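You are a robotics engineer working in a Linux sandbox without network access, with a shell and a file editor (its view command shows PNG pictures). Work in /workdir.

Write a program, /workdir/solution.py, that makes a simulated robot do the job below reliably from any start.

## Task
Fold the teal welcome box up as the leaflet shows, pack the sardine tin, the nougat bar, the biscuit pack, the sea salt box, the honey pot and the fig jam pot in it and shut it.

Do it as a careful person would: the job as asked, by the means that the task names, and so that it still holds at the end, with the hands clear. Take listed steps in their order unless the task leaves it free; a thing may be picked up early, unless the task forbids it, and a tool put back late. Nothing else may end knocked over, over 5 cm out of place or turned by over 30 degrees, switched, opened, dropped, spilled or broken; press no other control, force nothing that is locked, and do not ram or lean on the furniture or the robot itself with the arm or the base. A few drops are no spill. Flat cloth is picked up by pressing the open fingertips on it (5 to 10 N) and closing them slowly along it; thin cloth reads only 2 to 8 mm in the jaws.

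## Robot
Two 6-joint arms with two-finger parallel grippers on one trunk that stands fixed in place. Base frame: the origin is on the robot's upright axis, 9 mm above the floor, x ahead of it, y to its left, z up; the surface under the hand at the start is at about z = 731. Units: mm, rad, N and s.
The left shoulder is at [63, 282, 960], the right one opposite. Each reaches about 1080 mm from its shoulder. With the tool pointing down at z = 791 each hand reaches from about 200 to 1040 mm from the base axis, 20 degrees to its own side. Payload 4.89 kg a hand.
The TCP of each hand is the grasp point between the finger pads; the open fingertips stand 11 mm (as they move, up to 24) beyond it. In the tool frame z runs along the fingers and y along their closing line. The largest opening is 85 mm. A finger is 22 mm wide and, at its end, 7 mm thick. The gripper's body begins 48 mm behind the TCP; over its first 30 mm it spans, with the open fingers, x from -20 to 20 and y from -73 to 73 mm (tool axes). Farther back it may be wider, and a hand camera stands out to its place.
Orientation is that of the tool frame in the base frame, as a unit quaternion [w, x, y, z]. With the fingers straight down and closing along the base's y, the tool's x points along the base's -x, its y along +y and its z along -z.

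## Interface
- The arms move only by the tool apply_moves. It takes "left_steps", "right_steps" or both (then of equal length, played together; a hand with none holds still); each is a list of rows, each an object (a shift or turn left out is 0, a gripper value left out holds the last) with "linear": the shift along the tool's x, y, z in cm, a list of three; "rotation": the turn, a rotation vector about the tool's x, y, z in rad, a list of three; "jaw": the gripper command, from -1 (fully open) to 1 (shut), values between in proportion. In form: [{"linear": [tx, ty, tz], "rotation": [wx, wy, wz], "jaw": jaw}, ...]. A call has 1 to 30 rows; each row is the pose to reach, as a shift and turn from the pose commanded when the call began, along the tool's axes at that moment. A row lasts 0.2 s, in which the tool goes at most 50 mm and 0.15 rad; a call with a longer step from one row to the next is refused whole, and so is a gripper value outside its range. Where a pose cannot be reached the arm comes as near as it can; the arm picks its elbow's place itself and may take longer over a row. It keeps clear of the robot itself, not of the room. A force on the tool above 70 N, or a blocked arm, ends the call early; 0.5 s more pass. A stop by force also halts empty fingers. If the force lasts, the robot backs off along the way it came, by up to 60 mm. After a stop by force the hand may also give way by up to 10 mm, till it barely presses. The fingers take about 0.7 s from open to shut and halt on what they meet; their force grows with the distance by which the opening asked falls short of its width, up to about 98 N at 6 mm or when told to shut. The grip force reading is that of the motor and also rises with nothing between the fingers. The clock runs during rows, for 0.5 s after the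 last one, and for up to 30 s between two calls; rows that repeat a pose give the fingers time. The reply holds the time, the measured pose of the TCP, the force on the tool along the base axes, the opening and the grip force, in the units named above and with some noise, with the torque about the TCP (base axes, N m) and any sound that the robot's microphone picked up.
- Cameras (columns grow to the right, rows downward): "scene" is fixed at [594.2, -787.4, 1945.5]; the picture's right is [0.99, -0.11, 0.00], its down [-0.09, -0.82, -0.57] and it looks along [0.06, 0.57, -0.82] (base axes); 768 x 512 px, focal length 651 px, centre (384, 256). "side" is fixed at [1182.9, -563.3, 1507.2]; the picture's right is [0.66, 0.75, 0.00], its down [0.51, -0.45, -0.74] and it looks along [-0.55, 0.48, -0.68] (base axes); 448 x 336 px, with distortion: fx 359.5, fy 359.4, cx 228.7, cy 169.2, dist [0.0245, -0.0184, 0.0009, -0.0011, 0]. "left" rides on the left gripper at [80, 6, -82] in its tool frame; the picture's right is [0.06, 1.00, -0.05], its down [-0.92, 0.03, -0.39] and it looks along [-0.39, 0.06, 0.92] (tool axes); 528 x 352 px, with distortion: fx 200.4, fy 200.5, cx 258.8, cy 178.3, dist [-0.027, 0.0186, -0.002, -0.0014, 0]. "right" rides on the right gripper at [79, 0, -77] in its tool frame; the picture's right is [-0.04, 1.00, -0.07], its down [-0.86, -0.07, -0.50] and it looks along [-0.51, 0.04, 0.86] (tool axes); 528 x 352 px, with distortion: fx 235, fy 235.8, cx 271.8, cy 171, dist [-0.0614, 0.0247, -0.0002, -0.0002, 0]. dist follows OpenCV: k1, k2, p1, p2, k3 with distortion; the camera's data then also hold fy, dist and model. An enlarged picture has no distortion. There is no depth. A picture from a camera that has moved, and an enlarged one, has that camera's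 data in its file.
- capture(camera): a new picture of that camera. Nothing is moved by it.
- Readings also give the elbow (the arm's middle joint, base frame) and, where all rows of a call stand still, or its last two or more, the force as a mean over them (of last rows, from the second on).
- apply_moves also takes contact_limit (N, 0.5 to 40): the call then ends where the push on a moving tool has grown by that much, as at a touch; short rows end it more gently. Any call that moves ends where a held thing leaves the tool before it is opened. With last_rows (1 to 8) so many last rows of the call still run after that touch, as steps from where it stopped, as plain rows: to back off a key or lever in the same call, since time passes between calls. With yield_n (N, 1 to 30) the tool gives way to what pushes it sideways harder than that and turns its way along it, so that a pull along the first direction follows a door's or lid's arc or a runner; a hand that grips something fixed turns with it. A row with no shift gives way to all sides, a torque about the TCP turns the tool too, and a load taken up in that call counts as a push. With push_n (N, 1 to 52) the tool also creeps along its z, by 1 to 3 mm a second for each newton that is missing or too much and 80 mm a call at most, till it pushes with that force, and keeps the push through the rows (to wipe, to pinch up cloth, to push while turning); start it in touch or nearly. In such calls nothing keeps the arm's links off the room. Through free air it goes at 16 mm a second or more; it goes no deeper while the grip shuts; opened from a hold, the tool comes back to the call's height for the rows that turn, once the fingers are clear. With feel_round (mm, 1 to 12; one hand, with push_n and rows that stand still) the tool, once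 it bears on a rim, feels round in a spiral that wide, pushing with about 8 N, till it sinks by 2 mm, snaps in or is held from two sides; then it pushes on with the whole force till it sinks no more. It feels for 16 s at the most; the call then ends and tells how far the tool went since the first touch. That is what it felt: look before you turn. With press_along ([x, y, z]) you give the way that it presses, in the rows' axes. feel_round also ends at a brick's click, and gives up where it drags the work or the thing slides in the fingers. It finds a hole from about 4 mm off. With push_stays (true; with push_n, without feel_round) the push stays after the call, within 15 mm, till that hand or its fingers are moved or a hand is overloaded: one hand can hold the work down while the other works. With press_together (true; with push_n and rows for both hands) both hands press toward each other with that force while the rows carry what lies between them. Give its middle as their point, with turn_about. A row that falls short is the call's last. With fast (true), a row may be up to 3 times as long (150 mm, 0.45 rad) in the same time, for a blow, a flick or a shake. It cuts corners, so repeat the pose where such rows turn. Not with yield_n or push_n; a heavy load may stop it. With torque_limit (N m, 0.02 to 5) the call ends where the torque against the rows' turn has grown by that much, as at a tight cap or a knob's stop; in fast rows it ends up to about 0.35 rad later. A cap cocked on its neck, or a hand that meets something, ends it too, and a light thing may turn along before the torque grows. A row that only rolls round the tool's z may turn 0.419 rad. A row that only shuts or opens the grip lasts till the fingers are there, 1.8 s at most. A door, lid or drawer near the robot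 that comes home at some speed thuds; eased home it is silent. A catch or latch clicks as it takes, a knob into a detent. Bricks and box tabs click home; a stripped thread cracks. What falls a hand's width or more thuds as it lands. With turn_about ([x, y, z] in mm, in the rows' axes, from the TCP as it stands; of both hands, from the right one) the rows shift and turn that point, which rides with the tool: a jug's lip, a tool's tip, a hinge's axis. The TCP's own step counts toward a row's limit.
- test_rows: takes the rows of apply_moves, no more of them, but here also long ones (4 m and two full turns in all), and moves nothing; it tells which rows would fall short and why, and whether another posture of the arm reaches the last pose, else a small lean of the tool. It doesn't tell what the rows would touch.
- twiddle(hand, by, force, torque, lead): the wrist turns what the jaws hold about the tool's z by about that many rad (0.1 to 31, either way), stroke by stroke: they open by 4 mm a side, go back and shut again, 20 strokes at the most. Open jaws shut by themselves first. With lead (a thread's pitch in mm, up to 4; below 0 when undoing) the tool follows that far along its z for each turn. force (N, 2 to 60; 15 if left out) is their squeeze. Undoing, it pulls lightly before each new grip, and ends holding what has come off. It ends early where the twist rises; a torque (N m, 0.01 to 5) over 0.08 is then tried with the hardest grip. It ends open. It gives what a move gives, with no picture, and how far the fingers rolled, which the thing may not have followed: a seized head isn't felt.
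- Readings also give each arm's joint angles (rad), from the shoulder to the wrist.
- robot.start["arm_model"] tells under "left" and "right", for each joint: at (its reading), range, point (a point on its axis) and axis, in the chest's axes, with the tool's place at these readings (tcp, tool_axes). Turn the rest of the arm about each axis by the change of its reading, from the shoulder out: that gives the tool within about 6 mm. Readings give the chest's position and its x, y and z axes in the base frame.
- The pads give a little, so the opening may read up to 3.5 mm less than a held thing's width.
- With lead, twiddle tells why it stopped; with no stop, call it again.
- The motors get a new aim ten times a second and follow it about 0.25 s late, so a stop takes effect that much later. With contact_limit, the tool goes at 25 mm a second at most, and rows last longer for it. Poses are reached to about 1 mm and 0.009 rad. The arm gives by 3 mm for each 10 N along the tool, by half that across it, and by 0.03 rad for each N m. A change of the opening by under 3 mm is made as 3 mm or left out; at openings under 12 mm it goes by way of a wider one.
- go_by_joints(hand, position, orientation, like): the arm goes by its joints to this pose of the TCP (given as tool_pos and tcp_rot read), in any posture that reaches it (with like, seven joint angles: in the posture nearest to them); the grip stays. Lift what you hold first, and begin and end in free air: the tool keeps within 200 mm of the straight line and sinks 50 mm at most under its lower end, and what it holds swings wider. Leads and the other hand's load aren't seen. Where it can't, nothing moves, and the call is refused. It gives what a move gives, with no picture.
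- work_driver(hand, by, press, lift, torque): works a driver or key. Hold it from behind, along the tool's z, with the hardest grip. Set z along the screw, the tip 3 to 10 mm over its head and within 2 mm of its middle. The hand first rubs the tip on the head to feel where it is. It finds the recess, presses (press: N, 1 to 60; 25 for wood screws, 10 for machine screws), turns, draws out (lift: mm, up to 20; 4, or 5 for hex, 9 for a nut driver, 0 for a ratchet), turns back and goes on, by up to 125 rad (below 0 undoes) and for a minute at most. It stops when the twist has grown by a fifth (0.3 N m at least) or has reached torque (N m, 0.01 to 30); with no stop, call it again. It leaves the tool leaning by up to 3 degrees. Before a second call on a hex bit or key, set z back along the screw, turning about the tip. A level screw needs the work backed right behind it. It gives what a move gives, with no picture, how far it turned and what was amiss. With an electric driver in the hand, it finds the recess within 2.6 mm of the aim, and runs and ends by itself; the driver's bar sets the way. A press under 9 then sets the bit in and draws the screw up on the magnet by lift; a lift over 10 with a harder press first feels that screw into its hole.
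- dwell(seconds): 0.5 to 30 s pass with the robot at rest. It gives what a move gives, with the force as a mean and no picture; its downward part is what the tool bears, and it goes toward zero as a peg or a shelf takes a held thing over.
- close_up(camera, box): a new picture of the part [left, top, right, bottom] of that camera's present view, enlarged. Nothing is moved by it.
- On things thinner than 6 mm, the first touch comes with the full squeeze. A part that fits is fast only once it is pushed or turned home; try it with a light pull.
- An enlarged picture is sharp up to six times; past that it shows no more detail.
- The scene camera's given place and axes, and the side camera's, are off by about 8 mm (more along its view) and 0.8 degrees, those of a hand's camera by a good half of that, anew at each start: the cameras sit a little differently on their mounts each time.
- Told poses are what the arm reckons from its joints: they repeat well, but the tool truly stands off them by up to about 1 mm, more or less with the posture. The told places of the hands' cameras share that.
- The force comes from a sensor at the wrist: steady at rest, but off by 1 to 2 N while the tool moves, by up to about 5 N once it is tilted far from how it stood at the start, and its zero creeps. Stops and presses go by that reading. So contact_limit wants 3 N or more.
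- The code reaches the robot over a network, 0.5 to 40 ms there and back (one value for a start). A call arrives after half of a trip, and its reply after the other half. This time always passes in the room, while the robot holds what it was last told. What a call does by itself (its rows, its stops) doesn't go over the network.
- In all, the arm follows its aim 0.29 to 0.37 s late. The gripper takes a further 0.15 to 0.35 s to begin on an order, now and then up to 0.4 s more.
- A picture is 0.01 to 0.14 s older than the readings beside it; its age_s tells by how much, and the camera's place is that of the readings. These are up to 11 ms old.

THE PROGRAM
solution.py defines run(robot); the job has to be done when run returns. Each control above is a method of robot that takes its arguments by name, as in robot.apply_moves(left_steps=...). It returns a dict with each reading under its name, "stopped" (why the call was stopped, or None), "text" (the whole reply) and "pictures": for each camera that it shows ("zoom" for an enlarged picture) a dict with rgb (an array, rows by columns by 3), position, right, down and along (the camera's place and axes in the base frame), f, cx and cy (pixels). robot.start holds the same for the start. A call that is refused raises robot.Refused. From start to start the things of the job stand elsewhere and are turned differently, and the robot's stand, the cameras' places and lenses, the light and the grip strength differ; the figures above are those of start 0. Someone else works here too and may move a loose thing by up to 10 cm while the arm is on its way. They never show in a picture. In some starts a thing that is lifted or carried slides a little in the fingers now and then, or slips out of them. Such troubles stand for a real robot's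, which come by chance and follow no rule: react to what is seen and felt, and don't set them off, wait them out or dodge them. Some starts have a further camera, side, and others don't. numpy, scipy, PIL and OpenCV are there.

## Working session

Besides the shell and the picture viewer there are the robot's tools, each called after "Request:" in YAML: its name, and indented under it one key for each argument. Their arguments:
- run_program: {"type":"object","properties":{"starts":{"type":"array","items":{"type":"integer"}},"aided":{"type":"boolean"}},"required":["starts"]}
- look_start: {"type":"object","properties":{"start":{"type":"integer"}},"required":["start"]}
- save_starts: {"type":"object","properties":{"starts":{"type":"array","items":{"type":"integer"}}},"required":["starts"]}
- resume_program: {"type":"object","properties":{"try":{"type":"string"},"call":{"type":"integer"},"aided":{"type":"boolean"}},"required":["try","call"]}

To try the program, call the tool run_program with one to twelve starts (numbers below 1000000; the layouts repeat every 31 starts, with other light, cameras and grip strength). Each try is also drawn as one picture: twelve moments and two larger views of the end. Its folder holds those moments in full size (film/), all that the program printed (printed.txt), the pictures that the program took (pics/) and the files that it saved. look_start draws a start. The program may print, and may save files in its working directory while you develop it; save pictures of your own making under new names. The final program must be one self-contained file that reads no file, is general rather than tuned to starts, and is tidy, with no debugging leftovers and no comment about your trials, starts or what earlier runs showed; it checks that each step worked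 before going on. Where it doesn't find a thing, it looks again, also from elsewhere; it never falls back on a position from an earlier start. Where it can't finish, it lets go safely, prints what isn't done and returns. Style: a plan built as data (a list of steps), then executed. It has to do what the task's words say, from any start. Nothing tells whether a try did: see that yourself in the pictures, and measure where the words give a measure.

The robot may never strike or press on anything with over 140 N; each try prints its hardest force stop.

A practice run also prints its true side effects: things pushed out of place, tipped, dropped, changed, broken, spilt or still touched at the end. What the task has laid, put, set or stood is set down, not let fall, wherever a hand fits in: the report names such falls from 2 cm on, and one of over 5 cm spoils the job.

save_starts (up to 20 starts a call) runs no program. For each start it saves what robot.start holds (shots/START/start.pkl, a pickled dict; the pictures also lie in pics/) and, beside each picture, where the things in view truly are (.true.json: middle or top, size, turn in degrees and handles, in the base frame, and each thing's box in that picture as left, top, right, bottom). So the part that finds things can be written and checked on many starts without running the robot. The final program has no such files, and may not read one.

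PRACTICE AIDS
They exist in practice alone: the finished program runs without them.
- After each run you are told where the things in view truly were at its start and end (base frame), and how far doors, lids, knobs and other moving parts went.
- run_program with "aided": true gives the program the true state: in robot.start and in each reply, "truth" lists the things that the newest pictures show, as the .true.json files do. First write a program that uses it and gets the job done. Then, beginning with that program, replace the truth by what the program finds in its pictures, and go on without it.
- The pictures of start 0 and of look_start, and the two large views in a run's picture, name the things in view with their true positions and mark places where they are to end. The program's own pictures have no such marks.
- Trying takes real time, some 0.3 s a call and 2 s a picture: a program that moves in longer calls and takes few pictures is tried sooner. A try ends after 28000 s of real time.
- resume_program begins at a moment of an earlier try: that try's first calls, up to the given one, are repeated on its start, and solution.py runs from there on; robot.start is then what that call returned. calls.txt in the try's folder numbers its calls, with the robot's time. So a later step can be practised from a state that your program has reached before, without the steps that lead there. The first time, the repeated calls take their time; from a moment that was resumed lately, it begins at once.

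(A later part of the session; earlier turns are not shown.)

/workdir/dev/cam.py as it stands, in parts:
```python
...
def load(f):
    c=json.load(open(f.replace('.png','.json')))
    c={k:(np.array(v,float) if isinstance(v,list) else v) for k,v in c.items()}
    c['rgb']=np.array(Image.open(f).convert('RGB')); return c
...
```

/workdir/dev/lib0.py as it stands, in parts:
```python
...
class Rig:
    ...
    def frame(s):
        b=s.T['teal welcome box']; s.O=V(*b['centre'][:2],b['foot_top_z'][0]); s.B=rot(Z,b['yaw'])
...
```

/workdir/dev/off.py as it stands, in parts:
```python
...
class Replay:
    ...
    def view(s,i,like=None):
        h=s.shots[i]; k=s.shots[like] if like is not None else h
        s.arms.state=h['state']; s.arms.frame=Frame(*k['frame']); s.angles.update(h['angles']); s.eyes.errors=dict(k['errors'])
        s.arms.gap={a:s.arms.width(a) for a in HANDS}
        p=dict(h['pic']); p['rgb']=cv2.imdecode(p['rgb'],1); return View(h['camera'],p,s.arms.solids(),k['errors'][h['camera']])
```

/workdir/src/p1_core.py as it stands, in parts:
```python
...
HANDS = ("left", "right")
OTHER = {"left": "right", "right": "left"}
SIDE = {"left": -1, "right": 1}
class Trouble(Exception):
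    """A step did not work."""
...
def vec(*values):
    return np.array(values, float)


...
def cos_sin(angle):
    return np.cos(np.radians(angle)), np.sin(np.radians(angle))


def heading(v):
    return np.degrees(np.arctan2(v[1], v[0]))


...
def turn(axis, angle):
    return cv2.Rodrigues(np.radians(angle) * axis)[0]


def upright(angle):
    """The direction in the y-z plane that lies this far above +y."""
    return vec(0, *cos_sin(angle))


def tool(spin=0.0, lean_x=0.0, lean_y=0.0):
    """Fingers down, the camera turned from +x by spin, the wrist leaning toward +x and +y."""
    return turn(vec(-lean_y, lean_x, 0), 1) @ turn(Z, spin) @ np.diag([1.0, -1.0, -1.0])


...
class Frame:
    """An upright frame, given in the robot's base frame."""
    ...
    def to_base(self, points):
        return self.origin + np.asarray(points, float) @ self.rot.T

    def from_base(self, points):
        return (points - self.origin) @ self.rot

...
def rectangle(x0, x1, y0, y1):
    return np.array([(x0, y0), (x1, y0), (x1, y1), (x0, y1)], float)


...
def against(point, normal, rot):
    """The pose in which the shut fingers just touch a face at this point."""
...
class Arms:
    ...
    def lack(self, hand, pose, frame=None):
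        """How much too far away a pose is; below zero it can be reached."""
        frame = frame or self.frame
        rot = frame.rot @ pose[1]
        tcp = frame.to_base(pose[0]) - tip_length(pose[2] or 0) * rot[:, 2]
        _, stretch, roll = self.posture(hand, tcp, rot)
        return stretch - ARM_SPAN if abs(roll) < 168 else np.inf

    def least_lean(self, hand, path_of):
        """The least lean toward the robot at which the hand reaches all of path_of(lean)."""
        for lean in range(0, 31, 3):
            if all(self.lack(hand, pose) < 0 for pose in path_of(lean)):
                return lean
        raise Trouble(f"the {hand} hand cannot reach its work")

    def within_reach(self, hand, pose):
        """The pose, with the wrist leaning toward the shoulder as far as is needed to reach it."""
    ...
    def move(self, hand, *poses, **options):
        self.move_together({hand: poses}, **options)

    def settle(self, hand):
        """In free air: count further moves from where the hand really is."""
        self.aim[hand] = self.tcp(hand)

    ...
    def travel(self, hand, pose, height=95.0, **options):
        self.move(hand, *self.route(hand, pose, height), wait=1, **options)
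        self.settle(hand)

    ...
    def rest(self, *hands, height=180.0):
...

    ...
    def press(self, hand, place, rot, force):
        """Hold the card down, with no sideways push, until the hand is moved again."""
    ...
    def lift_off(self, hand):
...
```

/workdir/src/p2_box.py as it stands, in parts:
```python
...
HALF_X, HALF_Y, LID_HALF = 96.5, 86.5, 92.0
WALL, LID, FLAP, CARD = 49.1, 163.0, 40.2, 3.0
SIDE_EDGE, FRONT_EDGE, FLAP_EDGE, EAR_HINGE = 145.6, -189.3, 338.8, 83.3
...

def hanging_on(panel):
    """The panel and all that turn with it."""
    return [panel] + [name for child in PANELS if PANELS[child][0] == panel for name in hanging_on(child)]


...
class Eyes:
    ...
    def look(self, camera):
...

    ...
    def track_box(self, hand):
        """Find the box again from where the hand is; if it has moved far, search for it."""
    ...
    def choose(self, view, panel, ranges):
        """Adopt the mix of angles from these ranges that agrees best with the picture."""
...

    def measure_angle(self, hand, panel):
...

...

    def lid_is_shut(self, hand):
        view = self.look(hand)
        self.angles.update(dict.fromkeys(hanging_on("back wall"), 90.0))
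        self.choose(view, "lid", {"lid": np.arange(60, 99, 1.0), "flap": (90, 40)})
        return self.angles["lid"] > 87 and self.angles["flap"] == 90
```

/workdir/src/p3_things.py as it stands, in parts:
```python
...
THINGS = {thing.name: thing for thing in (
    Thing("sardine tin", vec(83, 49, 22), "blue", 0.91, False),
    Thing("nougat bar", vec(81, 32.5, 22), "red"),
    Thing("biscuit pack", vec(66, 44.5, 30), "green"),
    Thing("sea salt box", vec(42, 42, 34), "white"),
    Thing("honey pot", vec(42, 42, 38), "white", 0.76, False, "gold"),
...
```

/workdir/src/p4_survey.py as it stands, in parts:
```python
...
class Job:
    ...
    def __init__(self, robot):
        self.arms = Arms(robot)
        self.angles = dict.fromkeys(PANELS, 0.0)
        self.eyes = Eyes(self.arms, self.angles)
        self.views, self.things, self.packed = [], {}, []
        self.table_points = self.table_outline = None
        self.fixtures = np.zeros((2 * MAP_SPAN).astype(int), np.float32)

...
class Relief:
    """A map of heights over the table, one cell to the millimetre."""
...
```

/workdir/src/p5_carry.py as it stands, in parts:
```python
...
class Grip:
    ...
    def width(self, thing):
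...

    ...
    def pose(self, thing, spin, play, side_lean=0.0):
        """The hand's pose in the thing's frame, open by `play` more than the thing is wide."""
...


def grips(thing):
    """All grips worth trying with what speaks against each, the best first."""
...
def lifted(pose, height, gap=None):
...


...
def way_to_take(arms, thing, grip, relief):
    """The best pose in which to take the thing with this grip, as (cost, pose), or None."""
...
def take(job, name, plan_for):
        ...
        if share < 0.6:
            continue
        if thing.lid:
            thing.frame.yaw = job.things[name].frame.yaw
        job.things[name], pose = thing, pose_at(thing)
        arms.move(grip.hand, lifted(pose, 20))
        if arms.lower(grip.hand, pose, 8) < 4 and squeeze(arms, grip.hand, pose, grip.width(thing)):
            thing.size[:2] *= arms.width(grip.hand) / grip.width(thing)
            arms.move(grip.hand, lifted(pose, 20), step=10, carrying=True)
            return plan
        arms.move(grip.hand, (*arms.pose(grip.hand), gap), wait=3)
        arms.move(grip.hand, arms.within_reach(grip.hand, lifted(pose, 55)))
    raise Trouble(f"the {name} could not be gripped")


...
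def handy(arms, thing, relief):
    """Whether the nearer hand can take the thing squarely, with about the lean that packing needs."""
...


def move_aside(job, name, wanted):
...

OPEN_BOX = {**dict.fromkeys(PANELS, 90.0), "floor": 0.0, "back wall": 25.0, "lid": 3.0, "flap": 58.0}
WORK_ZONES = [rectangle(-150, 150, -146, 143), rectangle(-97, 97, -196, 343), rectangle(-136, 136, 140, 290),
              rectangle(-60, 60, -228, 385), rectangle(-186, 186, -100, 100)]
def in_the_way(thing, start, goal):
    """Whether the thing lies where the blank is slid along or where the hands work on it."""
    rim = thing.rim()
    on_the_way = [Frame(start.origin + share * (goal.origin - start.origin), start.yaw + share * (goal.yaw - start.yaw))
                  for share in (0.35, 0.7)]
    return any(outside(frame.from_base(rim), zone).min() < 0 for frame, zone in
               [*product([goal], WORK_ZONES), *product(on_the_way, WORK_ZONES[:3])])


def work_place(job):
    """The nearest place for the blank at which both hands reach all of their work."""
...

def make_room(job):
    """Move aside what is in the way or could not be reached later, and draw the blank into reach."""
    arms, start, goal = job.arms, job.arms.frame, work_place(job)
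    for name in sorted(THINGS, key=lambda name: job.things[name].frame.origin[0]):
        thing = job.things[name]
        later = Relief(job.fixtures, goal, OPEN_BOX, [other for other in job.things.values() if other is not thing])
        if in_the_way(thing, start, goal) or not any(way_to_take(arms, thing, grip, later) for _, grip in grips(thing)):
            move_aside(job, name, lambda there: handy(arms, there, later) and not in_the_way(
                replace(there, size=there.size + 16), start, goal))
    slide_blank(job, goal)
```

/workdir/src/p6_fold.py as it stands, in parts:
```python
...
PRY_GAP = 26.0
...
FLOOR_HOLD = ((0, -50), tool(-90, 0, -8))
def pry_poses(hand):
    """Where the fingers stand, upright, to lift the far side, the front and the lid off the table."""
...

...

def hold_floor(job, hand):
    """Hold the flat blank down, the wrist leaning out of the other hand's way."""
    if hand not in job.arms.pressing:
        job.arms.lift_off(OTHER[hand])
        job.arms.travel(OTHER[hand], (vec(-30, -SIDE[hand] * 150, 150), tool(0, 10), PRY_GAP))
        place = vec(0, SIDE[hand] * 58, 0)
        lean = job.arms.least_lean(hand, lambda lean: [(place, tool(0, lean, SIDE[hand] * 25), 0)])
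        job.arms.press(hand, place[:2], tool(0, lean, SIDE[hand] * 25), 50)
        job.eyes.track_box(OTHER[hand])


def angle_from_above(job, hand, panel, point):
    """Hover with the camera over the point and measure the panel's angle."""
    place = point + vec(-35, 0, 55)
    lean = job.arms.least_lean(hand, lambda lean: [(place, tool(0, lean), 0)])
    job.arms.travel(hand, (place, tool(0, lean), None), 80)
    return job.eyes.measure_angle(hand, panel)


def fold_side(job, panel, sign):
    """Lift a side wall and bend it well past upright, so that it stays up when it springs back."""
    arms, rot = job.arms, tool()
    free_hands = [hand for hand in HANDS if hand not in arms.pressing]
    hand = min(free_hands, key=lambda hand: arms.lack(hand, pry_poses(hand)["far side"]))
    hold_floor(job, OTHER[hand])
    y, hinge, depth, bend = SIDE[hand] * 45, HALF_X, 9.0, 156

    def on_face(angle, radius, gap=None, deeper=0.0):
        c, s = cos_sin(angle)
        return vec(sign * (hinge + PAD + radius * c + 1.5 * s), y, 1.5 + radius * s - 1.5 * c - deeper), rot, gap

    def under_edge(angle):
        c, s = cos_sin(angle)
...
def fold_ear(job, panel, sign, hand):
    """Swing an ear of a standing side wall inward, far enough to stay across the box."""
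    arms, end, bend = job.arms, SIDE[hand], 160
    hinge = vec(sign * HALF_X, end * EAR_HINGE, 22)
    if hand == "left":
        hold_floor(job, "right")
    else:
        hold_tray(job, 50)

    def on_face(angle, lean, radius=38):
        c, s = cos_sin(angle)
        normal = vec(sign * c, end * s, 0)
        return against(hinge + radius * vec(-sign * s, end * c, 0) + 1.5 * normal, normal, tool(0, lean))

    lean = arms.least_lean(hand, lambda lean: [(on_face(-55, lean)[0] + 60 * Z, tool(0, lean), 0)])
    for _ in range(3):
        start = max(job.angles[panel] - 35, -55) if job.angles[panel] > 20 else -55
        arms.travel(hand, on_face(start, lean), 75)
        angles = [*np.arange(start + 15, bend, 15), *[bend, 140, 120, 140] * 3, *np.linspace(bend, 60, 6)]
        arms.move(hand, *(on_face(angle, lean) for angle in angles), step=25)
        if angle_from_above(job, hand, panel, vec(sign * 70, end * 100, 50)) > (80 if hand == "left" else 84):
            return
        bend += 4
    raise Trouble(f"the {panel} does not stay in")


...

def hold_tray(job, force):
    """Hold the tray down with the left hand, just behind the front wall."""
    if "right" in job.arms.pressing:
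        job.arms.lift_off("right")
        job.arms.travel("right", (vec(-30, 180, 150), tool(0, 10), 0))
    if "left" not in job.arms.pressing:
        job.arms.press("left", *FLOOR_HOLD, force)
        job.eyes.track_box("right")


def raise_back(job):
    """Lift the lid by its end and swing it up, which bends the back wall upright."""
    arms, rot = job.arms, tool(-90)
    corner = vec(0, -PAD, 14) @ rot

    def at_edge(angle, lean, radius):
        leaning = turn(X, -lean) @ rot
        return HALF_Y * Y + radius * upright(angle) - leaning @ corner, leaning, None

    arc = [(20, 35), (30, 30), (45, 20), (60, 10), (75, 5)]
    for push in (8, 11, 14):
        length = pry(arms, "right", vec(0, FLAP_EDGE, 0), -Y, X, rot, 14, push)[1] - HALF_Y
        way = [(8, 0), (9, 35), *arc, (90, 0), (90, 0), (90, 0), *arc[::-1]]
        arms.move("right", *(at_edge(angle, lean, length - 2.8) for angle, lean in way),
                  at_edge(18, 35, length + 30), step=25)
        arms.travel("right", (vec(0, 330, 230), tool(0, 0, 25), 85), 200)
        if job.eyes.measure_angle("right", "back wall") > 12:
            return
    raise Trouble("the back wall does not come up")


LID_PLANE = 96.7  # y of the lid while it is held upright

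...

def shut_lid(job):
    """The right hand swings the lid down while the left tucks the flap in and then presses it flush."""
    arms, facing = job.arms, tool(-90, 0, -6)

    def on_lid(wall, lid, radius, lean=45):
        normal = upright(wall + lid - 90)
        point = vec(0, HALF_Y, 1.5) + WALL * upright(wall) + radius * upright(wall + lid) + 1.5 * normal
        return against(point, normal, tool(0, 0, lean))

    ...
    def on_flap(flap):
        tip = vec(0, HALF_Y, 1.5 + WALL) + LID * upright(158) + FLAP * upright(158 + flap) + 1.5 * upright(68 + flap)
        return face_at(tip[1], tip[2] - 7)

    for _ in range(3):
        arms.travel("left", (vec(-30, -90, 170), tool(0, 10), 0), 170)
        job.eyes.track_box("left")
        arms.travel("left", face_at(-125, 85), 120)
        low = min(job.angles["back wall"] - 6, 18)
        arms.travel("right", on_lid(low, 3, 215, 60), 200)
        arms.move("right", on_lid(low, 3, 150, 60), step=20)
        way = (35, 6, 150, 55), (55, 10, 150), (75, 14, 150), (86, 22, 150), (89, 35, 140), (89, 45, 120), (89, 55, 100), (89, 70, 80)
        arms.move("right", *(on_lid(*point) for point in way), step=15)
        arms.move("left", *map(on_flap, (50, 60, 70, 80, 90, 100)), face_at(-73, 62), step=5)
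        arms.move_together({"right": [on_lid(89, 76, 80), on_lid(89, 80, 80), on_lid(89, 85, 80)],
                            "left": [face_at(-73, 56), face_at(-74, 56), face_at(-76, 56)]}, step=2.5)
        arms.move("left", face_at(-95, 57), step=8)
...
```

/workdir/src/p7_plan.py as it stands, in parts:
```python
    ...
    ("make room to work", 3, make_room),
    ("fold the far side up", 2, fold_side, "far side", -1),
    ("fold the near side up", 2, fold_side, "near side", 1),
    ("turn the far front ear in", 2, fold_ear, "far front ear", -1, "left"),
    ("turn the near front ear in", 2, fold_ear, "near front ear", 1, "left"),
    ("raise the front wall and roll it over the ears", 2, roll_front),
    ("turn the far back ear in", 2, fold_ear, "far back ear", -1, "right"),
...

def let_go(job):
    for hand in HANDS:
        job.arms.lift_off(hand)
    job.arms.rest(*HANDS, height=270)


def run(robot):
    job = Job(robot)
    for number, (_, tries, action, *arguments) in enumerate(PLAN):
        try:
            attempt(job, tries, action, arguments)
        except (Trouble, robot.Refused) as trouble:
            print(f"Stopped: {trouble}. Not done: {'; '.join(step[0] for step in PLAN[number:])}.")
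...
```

View /workdir/pics/a.png

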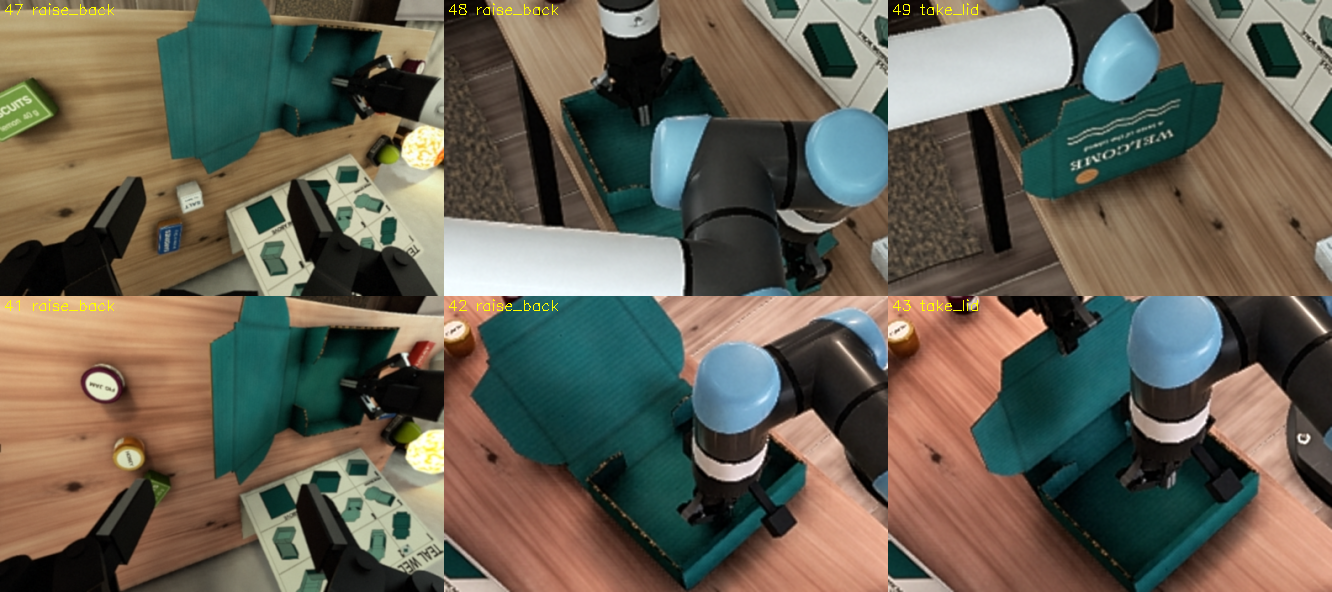

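```bash
cd /workdir && sed -n '/STEP pack fig/,$p' runs/043_start10/full.txt | cut -c1-220; python3 - <<'E'
import pickle
L=pickle.load(open('/workdir/runs/043_start10/log.pkl','rb'))['shots']
for h in L[-2:]: print(h['camera'],{n[17:]:round(h['T'][n]['now']) for n in h['fresh'] if 'now' in h['T'][n]})
print(L[-1]['T']['teal welcome box back wall'])
E
cat dev/t6.py
```

```text
STEP pack fig jam pot after call 360
  c361 t702 l [ 143.9 -325.3  351.1] e [-0.4 -0.3  1.1] F [ 0.  -0.5  1.4] w0.0
  c362 t705 r [ 15.2 432.7 179.9] e [-0.1 -0.  -0.3] F [-0.2 -0.4 -0.2] w85.1
  c364 t708 r [ 28.1 434.6  73.4] e [ 0.5 -0.2 -0. ] F [0.2 0.  0.3] w69.1
  c366 t709 r [ 27.4 434.8  38.9] e [-0.   0.1  0.5] F [-0.7  0.3 -0.1] w69.1
  c367 t710 r [ 27.6 434.6  18.4] e [ 0.2 -0.1 -0. ] F [-0.7  0.1  0.4] w69.1
  c368 t712 r [ 27.5 434.7  18.9] e [ 0.1 -0.1  0.5] F [-0.7  0.1 -0.6] w46.4
  c369 t713 r [ 27.5 434.7  18.4] e [ 0.1  0.  -0. ] F [-0.7 -0.  -0.3] w43.2
  c371 t716 r [ 27.  435.1  18.4] e [-0.4  0.4 -0. ] F [-0.3  0.1  0.4] w41.9
  c372 t717 r [ 27.4 435.   38.6] e [0.  0.3 0.2] F [-0.1 -0.   0.1] w42.5 stopped in row 2 (right hand): the held thing left the tool; the commanded pose is now the measured one
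  c373 t720 r [ 15.  433.6 179.8] e [-0.1  0.  -0.4] F [-0.5  0.1 -0.3] w84.8
  c375 t723 r [ 28.  435.3  73.6] e [-0.   0.3  0.2] F [-0.9 -0.2  0.1] w68.8
  c377 t724 r [ 27.4 434.6  38.7] e [-0.3 -0.6  0.3] F [-0.4 -0.1  0.4] w68.8
  c378 t726 r [ 27.6 435.   18.5] e [-0.1 -0.2  0.1] F [-0.2 -0.  -0.2] w68.8
  c379 t727 r [ 27.7 434.9  18.7] e [-0.1 -0.3  0.3] F [-0.4  0.1 -0.3] w46.8
  c380 t728 r [ 27.7 434.9  18.2] e [-0.1 -0.3 -0.2] F [-0.4  0.1 -0.2] w43.9
  c381 t730 r [ 27.7 435.   17.9] e [-0.1 -0.2 -0.5] F [-0.8  0.1  0.1] w41.6
  c382 t731 r [ 27.4 434.8  38.3] e [-0.4 -0.4 -0.1] F [-0.5 -0.2 -0.8] w41.6
  c383 t737 r [ 3.3 19.5 76.3] e [ 0.3  0.1 -0.1] F [-0.6 -0.1 -1. ] w41.6
  c385 t738 r [ 2.7 19.9 75.9] e [-0.3  0.5 -0.5] F [-1.1 -0.  -0.5] w41.6
  c386 t742 r [ 2.7 19.2 20.9] e [-0.3 -0.2  0.5] F [-0.7 -0.4  0.5] w41.6 stopped in row 15 (right hand): the force on the tool changed by as much as was asked; the commanded pose now lies on the row's line, as far alon
  c387 t744 r [ 2.7 19.1 20.7] e [-0.  -0.1 -0.1] F [-0.7 -0.2 -0.1] w47.2
  c388 t745 r [ 3.  19.3 75. ] e [ 0.3  0.1 -0.4] F [-0.4 -0.  -0.5] w47.2
  c389 t749 r [140.  476.9 347.8] e [ 2.4  1.3 -2.2] F [-0.3 -0.4 -0.4] w0.0
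  c390 t753 l [-10.2   6.6 183.2] e [ 0.9  1.1 -0. ] F [ 0.  -0.5  1.2] w85.1
c360 t753 pack fig jam pot  | [ 3 20  4] y35 t0 e0,-0,0
STEP shut_lid  after call 392
  c393 t755 l [-30.5 -90.4 169.7] e [-0.5 -0.4 -0.3] F [-0.5 -0.3  1.8] w0.0
  c395 t759 l [   0.9 -136.3   83.5] e [ 0.9 -0.4 -0.4] F [ 0.2 -0.7  1.4] w0.0
  c396 t763 r [ -1.2 348.8  29.2] e [-1.2  0.4 -0.1] F [0.  0.  2.1] w0.0
  c397 t764 r [ -0.3 284.8  18.1] e [-0.3  0.5  0.1] F [0.1 0.9 1.8] w0.0
  c399 t772 r [-0.1  7.5 85.5] e [-0.1 -0.3 -0.3] F [-0.2 -0.1  3.2] w0.0
  c400 t776 l [ -1.  -83.6  61.5] e [-1.   0.4  0.6] F [ 0.9 -1.3  1.7] w0.0
  c401 t778 r [ 0.   0.9 64.9] e [ 0.   0.3 -0.7] F [-0.4  1.8  3.3] w0.0
  c401 t778 l [ -0.9 -86.3  55.4] e [-0.9  0.7  0.5] F [-0.3 -0.7  0.9] w0.0
  c402 t780 l [  -0.9 -105.6   56.3] e [-0.9  0.4  0.4] F [ 0.1 -0.1  1.3] w0.0
  c403 t782 l [ -1.4 -55.  100.5] e [-1.4 -0.   0.5] F [ 0.5 -0.5  0.6] w0.0
  c404 t783 l [ -0.1 -54.5  74.1] e [-0.1  0.5  0.1] F [-0.7 -0.3  0.5] w0.0
  c405 t784 l [  0.1 -55.1  66.6] e [ 0.1 -0.1  0.6] F [-0.1 -1.4  2. ] w0.0
  c406 t785 l [  0.1 -55.   58.4] e [0.1 0.  0.4] F [ 0.1 -0.7  1.6] w0.0
  c407 t786 l [  0.2 -55.2  52.3] e [ 0.2 -0.2 -0.2] F [-0.3 -1.4  1.8] w0.0
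  c408 t789 l [   0.6 -259.8  219.2] e [ 0.6  0.2 -0.8] F [ 0.1 -0.4  0.4] w0.0
  c408 t789 r [ -0.  259.3 220.3] e [-0.  -0.7  0.3] F [-0.3  0.2  1. ] w0.0
  c409 t792 r [141.7 476.3 350.6] e [ 0.3 -1.   0.6] F [-0.3 -0.2 -0.2] w0.0
  c410 t795 l [  60.1 -110.   150. ] e [ 0.1 -0.  -0. ] F [-0.5 -0.3  3.2] w85.1
c392 t795 shut_lid  lid=98/93 flap=90/87 | FW89 WT90 IW89 lid93 flap87 NS89 NFE90 nearW88 e-1,-2,1
  c413 t798 l [ 146.  -322.7  349.6] e [ 0.5  0.1 -0.4] F [-0.1 -0.4  2.1] w0.0
  c413 t798 r [140.9 476.8 350.7] e [-0.5 -0.5  0.7] F [ 0.2 -0.6 -0.7] w0.0
left {'wall top': 90, 'right front ear': 90, 'lid flap': 87, 'front wall': 89, 'inner wall': 89, 'lid': 93, 'right lid wing': 88, 'right side': 89}
scene {'wall top': 90, 'right front ear': 90, 'lid flap': 87, 'front wall': 89, 'inner wall': 89, 'lid': 93, 'right lid wing': 88, 'right side': 89}
{'name': 'teal welcome box back wall', 'centre': [742.0, -14.0, 758.0], 'moves': 'turns', 'axis': [-1.0, 0.01, 0.0], 'pivot': [742.0, -13.0, 733.0], 'now': 87.4, 'shut_open': [90.0, 0.0]}
exec(open('/workdir/dev/off.py').read())
C=pickle.load(open('dev/cal.pkl','rb')); ims=[]
for d in sys.argv[1:]:
    t0=time.time()
    if '_' in d:
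        R=Replay(d); j=Job(R); j.views=[R.view(i,9) for i in range(9)]; j.arms.frame=R.arms.frame; n=int(d.split('start')[1])
    else:
        n=int(d); j=Job(Fake(n)); j.eyes.errors=C[n][2]; j.arms.frame=Frame(*C[n][:2]); j.views=[j.eyes.look(c) for c in j.eyes.errors]
    T=truth(n%31)
    def find_near(job,name,p): print('   near',name); job.things[name]=replace(THINGS[name],frame=Frame(vec(*T[name]['centre'][:2],j.arms.frame.origin[2]),T[name]['yaw'])); return True
    map_table(j); A=j.arms; F=A.frame; out=[]
    def take(job,name,plan_for):
        p=plan_for(job.things[name])
        if p:
            g=p[0]; sl=np.degrees(np.arcsin(p[1][1][2,1])); sk=0 if job.things[name].lid else wrap(heading(p[1][1][:,1]),90)
            out.append('%s:%s%d/%d%s%s%s'%(name[:3],g.hand[0],g.lean,g.depth,'L'*g.lengthwise,'(sk%d sl%d)'%(sk,sl) if abs(sk)+abs(sl)>1 else '','' if p[2].origin[2]>F.origin[2]+1 else '>%d'%np.linalg.norm(p[2].origin-job.things[name].frame.origin)))
        return p
    def put(job,name,g,place,pose):
        job.things[name].frame=place; cv2.polylines(im,[px(job.things[name].footprint())],True,(255,255,0))
    def slide_blank(job,goal):
        out.append('drag%s%d'%(F.from_base(goal.origin)[:2].round().astype(int),goal.yaw-F.yaw)); A.frame=goal
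        for _,_,o in PANELS.values(): cv2.polylines(im,[px(goal.to_base(raised(o,0)))],True,(255,255,255))
    lies_in_box=lambda *a:True
    G=grid_around(vec(*MAP_MIDDLE,F.origin[2]),*MAP_SPAN); px=lambda p:((p[:,:2]-G[0,0,:2])/3)[:,::-1].astype(np.int32)
    im=np.nan_to_num(sample(j.views[2].rgb,j.views[2].project(G))); fx=j.fixtures[::3,::3]; im[fx>0]=im[fx>0]*.4+np.stack([fx[fx>0]*.7,0*fx[fx>0],150-fx[fx>0]*.7],-1); cv2.polylines(im,[px(j.table_outline)],True,(0,255,0),2)
    try:
        make_room(j); j.angles.update(OPEN_BOX)
        for k in THINGS: pack(j,k)
    except Trouble as e: out.append('FAIL '+str(e))
    print(n,' '.join(out),'%.0fs'%(time.time()-t0)); im=im[::-1,::-1][10:-20,70:-30].copy(); cv2.putText(im,str(n),(3,20),0,.7,(255,255,0),2); ims.append(im)
save([cv2.resize(i,None,fx=.6,fy=.6,interpolation=cv2.INTER_AREA) for i in ims],5)
```

```bash
cd /workdir && nproc && time (for g in "0 1 2 3 4 5 6 7" "8 9 10 11 12 13 14 15" "16 17 18 19 20 21 22 23" "24 25 26 27 28 29 30"; do OMP_NUM_THREADS=1 python3 dev/t6.py $g > /tmp/t6_$(echo $g | cut -d' ' -f1).txt & done; wait); cat /tmp/t6_{0,8,16,24}.txt | grep -v '^   near' | sed 's/\(drag[^]]*\][-0-9]*\).*/\1/'
```

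```text
2
0 drag[ 0 10]0
1 drag[30 40]0
2 drag[30  0]0
3 drag[ 50 -10]0
4 drag[20  0]0
5 drag[20 10]-16
6 bis:r0/17>33 drag[0 0]0
7 sar:l0/13>60 drag[  0 -10]0
8 drag[10  0]12
9 drag[30 30]0
10 nou:l0/13>80 drag[ 10 -50]0
11 drag[0 0]0
12 drag[ 0 20]-16
13 drag[ 0 10]8
14 drag[  0 -10]0
15 bis:r0/18>21 drag[ 30 -20]0
16 bis:r0/17>33 drag[20  0]4
17 drag[  0 -10]0
18 drag[20 20]0
19 drag[20  0]-24
20 drag[ 20 -20]4
21 drag[0 0]-4
22 drag[10 10]0
23 fig:l0/20>45 drag[0 0]16
24 bis:l0/16>15 drag[20 10]20
25 sar:r0/12>30 drag[0 0]0
26 drag[ 20 -10]8
27 drag[0 0]-16
28 drag[30 70]4
29 drag[30 10]12
30 drag[20 20]0
real	1m22.622s
user	2m38.501s
sys	0m0.987s
```

```bash
cd /workdir
python3 - <<'E'
import re
def sub(f,a,b,n=1):
    s=open(f).read(); assert a in s,(f,a); open(f,'w').write(s.replace(a,b,n))
def between(f,a,b,new):
    s=open(f).read(); i=s.index(a); j=s.index(b,i) if b else len(s); open(f,'w').write(s[:i]+new+s[j:])
open('/workdir/dev/ed.py','w').write('''
def sub(f,a,b,n=1):
    f='/workdir/src/'+f; s=open(f).read(); assert a in s,(f,a); open(f,'w').write(s.replace(a,b,n))
def between(f,a,b,new):
    f='/workdir/src/'+f; s=open(f).read(); i=s.index(a); j=s.index(b,i) if b else len(s); open(f,'w').write(s[:i]+new+s[j:])
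''')
exec(open('/workdir/dev/ed.py').read())
between('p5_carry.py','def slide_blank','', '''def make_room(job):
    """Choose where to fold the box, and move aside what is in the way or could not be reached later."""
    arms, start = job.arms, job.arms.frame
    goal = job.work_place = work_place(job)
    for name in sorted(THINGS, key=lambda name: job.things[name].frame.origin[0]):
        thing = job.things[name]
        later = Relief(job.fixtures, goal, OPEN_BOX, [other for other in job.things.values() if other is not thing])
        if in_the_way(thing, start, goal) or not any(way_to_take(arms, thing, grip, later) for _, grip in grips(thing)):
            move_aside(job, name, lambda there: handy(arms, there, later) and not in_the_way(
                replace(there, size=there.size + 16), start, goal))
''')
sub('p5_carry.py','[*product([goal], WORK_ZONES), *product(on_the_way, WORK_ZONES[:3])])','[(start, rectangle(100, 186, -90, 0)), *product(on_the_way, WORK_ZONES[:3]), *product([goal], WORK_ZONES)])')
sub('p5_carry.py','"back wall": 25.0, "lid": 3.0','"back wall": 25.0, "lid": 8.0')
sub('p4_survey.py','self.table_points = self.table_outline = None','self.table_points = self.table_outline = self.work_place = self.carrier = None')
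sub('p5_carry.py','''            arms.move(grip.hand, lifted(pose, 20), step=10, carrying=True)
''','''            arms.move(grip.hand, lifted(pose, 20), step=10, carrying=True)
''')
between('p6_fold.py','def hold_floor','def angle_from_above','''def stand_by(arms, hand):
    """Hover beside the box on the hand's own side, with the box in view."""
    arms.lift_off(hand)
    arms.travel(hand, arms.within_reach(hand, (vec(-30, SIDE[hand] * 170, 150), tool(0, 10), PRY_GAP)))


def hold_down(job, hand, place, rot, force):
    """Hold the box down with one hand, while the other one's camera sees where it lies."""
    job.arms.travel(hand, job.arms.within_reach(hand, (vec(*place, 70), rot, 0)))
    job.eyes.track_box(OTHER[hand])
    job.arms.press(hand, place, rot, force)
    job.eyes.track_box(OTHER[hand])


def hold_floor(job, hand):
    """Hold the floor down, the wrist leaning out of the other hand's way."""
    if hand not in job.arms.pressing:
        stand_by(job.arms, OTHER[hand])
        place = vec(0, SIDE[hand] * 58, 20)
        lean = job.arms.least_lean(hand, lambda lean: [(place, tool(0, lean, SIDE[hand] * 25), 0)])
        hold_down(job, hand, place[:2], tool(0, lean, SIDE[hand] * 25), 50)


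def draw_closer(job):
    """Take the standing near side between the fingers and slide the box to its place of work."""
    arms = job.arms
    for _ in range(3):
        goal = Frame(arms.frame.from_base(job.work_place.origin), job.work_place.yaw - arms.frame.yaw)
        if np.linalg.norm(goal.origin) + 3 * abs(goal.yaw) < 6:
            return
        tip, rot = vec(HALF_X + 1, -10, 28), tool(-90)
        stand_by(arms, "right")
        arms.travel("left", (tip, rot, 30))
        arms.move("left", (tip, rot, 0), wait=4)
        tip, rot = goal.to_base(tip), goal.rot @ rot
        arms.move("left", (tip, rot, None), step=5, wait=1)
        arms.move("left", (tip, rot, 30), wait=3)
        arms.move("left", (tip + 60 * Z, rot, None))
        arms.frame = job.work_place
        arms.travel("left", arms.within_reach("left", (vec(0, -20, 150), tool(0, 10), PRY_GAP)))
        job.eyes.track_box("left")
    raise Trouble("the box does not follow the hand")


''')
sub('p6_fold.py','''    free_hands = [hand for hand in HANDS if hand not in arms.pressing]
    hand = min(free_hands, key=lambda hand: arms.lack(hand, pry_poses(hand)["far side"]))
''','''    hand = "left" if sign > 0 else min(HANDS, key=lambda hand: max(arms.lack(hand, pry_poses(hand)["far side"]), -15))
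''')
sub('p6_fold.py','SIDE[hand], 160','SIDE[hand], 164 if hand == "left" else 168')
sub('p6_fold.py','(80 if hand == "left" else 84)','(74 if hand == "left" else 80)')
between('p6_fold.py','def hold_tray','def raise_back','''def hold_tray(job):
    """Hold the tray down with the left hand, just behind the front wall."""
    if "left" not in job.arms.pressing:
        stand_by(job.arms, "right")
        hold_down(job, "left", *FLOOR_HOLD, 50)


''')
sub('p6_fold.py','hold_tray(job, 50)','hold_tray(job)')
sub('p6_fold.py','''        if job.eyes.measure_angle("right", "back wall") > 12:''','''        if job.eyes.measure_lid("right") > 11:''')
sub('p2_box.py','''    def lid_is_shut''','''    def measure_lid(self, hand):
        self.choose(self.look(hand), "back wall", {"back wall": range(1, 50, 3), "lid": range(-3, 50, 4)})
        return lid_slope(self.angles)

    def lid_is_shut''')
sub('p2_box.py','''def hanging_on''','''def lid_slope(angles):
    """The angle at which the open lid's end is seen from the back wall's crease."""
    return angles["back wall"] + 0.8 * angles["lid"]


def hanging_on''')
between('p6_fold.py','LID_PLANE = ','def shut_lid','''HELD_WALL = 58.0  # the back wall's angle while the lid is held upright
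LID_GRIP = vec(0, HALF_Y, 1.5) + WALL * upright(HELD_WALL) + (LID + FLAP - 57) * Z


def wing_path(sign, lean, angles):
    """The left fingers' poses on the outer face of a wing of the upright lid."""
    poses = []
    for angle in angles:
        c, s = cos_sin(angle)
        normal = vec(sign * s, c, 0)
        point = LID_GRIP + vec(sign * (LID_HALF + 30 * c), -30 * s, -41) + 1.5 * normal
        poses.append(against(point, normal, turn(X, 45) @ tool(0, lean)))
    return poses


def wing_lean(arms):
    return arms.least_lean("left", lambda lean: [(LID_GRIP + (-135, 38, 20), turn(X, 45) @ tool(0, lean), 0)])


def take_lid(job):
    """Scoop the leaning lid up, grip it across the flap's crease and swing the back wall upright with it."""
    arms = job.arms
    rot = tool(0, wing_lean(arms))
    slope = lid_slope(job.angles)
    low = min(slope - 8, 14)

    def lower_tip(angle, tilt, depth, gap=85):
        lean = 90 - angle + tilt
        point = vec(0, HALF_Y, 1.5) + (FLAP_EDGE - HALF_Y - depth) * upright(angle)
        return point - max(gap / 2 - 1.5, 0) * upright(-lean), turn(X, -lean) @ rot, gap

    way = [(slope + 15, -30, -12), (low + 10, -30, -12), (low, -30, -12), (low, -25, 15), (24, -15, 15), (36, -5, 15),
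           (40, 0, 35, 70), (40, 0, 60, 36)]
    arms.move("right", *(lower_tip(*point) for point in way), step=30)
    arms.move("right", lower_tip(40, 0, 60, 12), lower_tip(40, 0, 60, 0), step=4, wait=4)
    if not 1.5 < arms.width("right") < 6:
        arms.move("right", lower_tip(40, 0, 60, 36), lower_tip(40, 0, -30), step=15)
        raise Trouble("the lid is not between the fingers")
    way = [(50, 0, 54), (60, 0, 52), (70, 0, 51), (80, 0, 51), *[(88, 3, 51), (88, 3, 51), (70, 0, 51)] * 3]
    arms.move("right", *(lower_tip(*point, 0) for point in way), (LID_GRIP, rot, 0), step=20, wait=1)
    job.angles.update({"back wall": HELD_WALL, "lid": 90 - HELD_WALL})
    arms.lift_off("left")


def fold_wing(job, panel, sign):
    """Hook a wing forward by its top edge, then bend it almost flat onto the lid."""
    arms, bend = job.arms, 171
    lean = wing_lean(arms)
    rot = turn(X, 45) @ tool(0, lean)

    def beside(out, y, z):
        return LID_GRIP + (sign * (LID_HALF + out), y, z), rot, 0

    for _ in range(3):
        arms.travel("left", beside(45, -90, 14), 190)
        if job.angles[panel] < 55:
            hook = (40, 35, 19), (40, 35, -16), (42, 5, -18), (34, -20, -27), (22, -28, -38)
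            arms.move("left", beside(*hook[0]))
            arms.move("left", *(beside(*point) for point in hook[1:]), step=8)
        else:
            arms.move("left", *wing_path(sign, lean, [50]))
        angles = [*np.linspace(90, bend, 6), *[140, 115, 140, bend] * 3, *np.linspace(bend, 65, 6)]
        arms.move("left", *wing_path(sign, lean, angles), step=15)
        arms.move("left", beside(35, -90, 4), beside(-55 * sign, -107, 4), wait=1)
        if job.eyes.measure_angle("left", panel) > 85:
            return
        bend += 3
    raise Trouble(f"the {panel} does not stay in")


def fold_flap(job):
    """Take the flap alone and turn it over while the lid is laid back; it is left springy."""
    arms = job.arms
    rot = tool(0, wing_lean(arms))
    hold_down(job, "left", *FLOOR_HOLD, 20)
    grip = arms.pose("right")[0]
    arms.move("right", (grip - 3 * Y, rot, 12), wait=3)
    arms.move("right", (grip + (0, -3, 31), rot, 12), (grip + 31 * Z, rot, 0), step=20, wait=4)
    crease = grip[1:] + (-HALF_Y, 15.5)

    def holding(lid, flap, gap=None, out=14):
        along = lid + flap + 5
        radius = np.interp(lid, (40, heading(crease)), (211, np.linalg.norm(crease)))
        return vec(grip[0], HALF_Y, 1.5) + radius * upright(lid) + out * upright(along), turn(X, along - 90) @ rot, gap

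    way = (70, 20), (60, 32), (50, 45), (42, 58), (35, 70), (27, 85), (20, 100), (17, 115)
    arms.move("right", *(holding(*point) for point in way), step=15)
    held = 1.5 < arms.width("right") < 6
    arms.move("right", holding(20, 100), holding(25, 80), holding(30, 58), step=15)
    arms.move("right", holding(30, 58, 50), wait=3)
    arms.move("right", holding(30, 58, 50, 70))
    arms.travel("right", (vec(20, 250, 230), tool(0, 15), 85), 200)
    job.angles["flap"] = 58.0
    job.eyes.measure_lid("right")
    if not held or job.eyes.measure_angle("right", "flap") < 35:
        raise Trouble("the flap is not folded")
    arms.lift_off("left")


''')
sub('p6_fold.py','low = min(job.angles["back wall"] - 6, 18)','low = min(lid_slope(job.angles) - 8, 18)')
sub('p7_plan.py','''    ("fold the far side up", 2, fold_side, "far side", -1),
    ("fold the near side up", 2, fold_side, "near side", 1),
''','''    ("fold the near side up", 2, fold_side, "near side", 1),
    ("draw the box within reach", 2, draw_closer),
    ("fold the far side up", 2, fold_side, "far side", -1),
''')
between('p7_plan.py','def let_go','def run','''def let_go(job):
    """Open the jaws, take the hands off the work and move them clear."""
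    arms = job.arms
    for hand in HANDS:
        arms.lift_off(hand)
        arms.settle(hand)
        if arms.width(hand) > arms.gap[hand] + 1:
            arms.move(hand, (*arms.pose(hand), arms.width(hand) + 15), wait=4)
    arms.rest(*HANDS, height=270)


''')
E
./build.sh log b
```

```text
1819 solution.py
```

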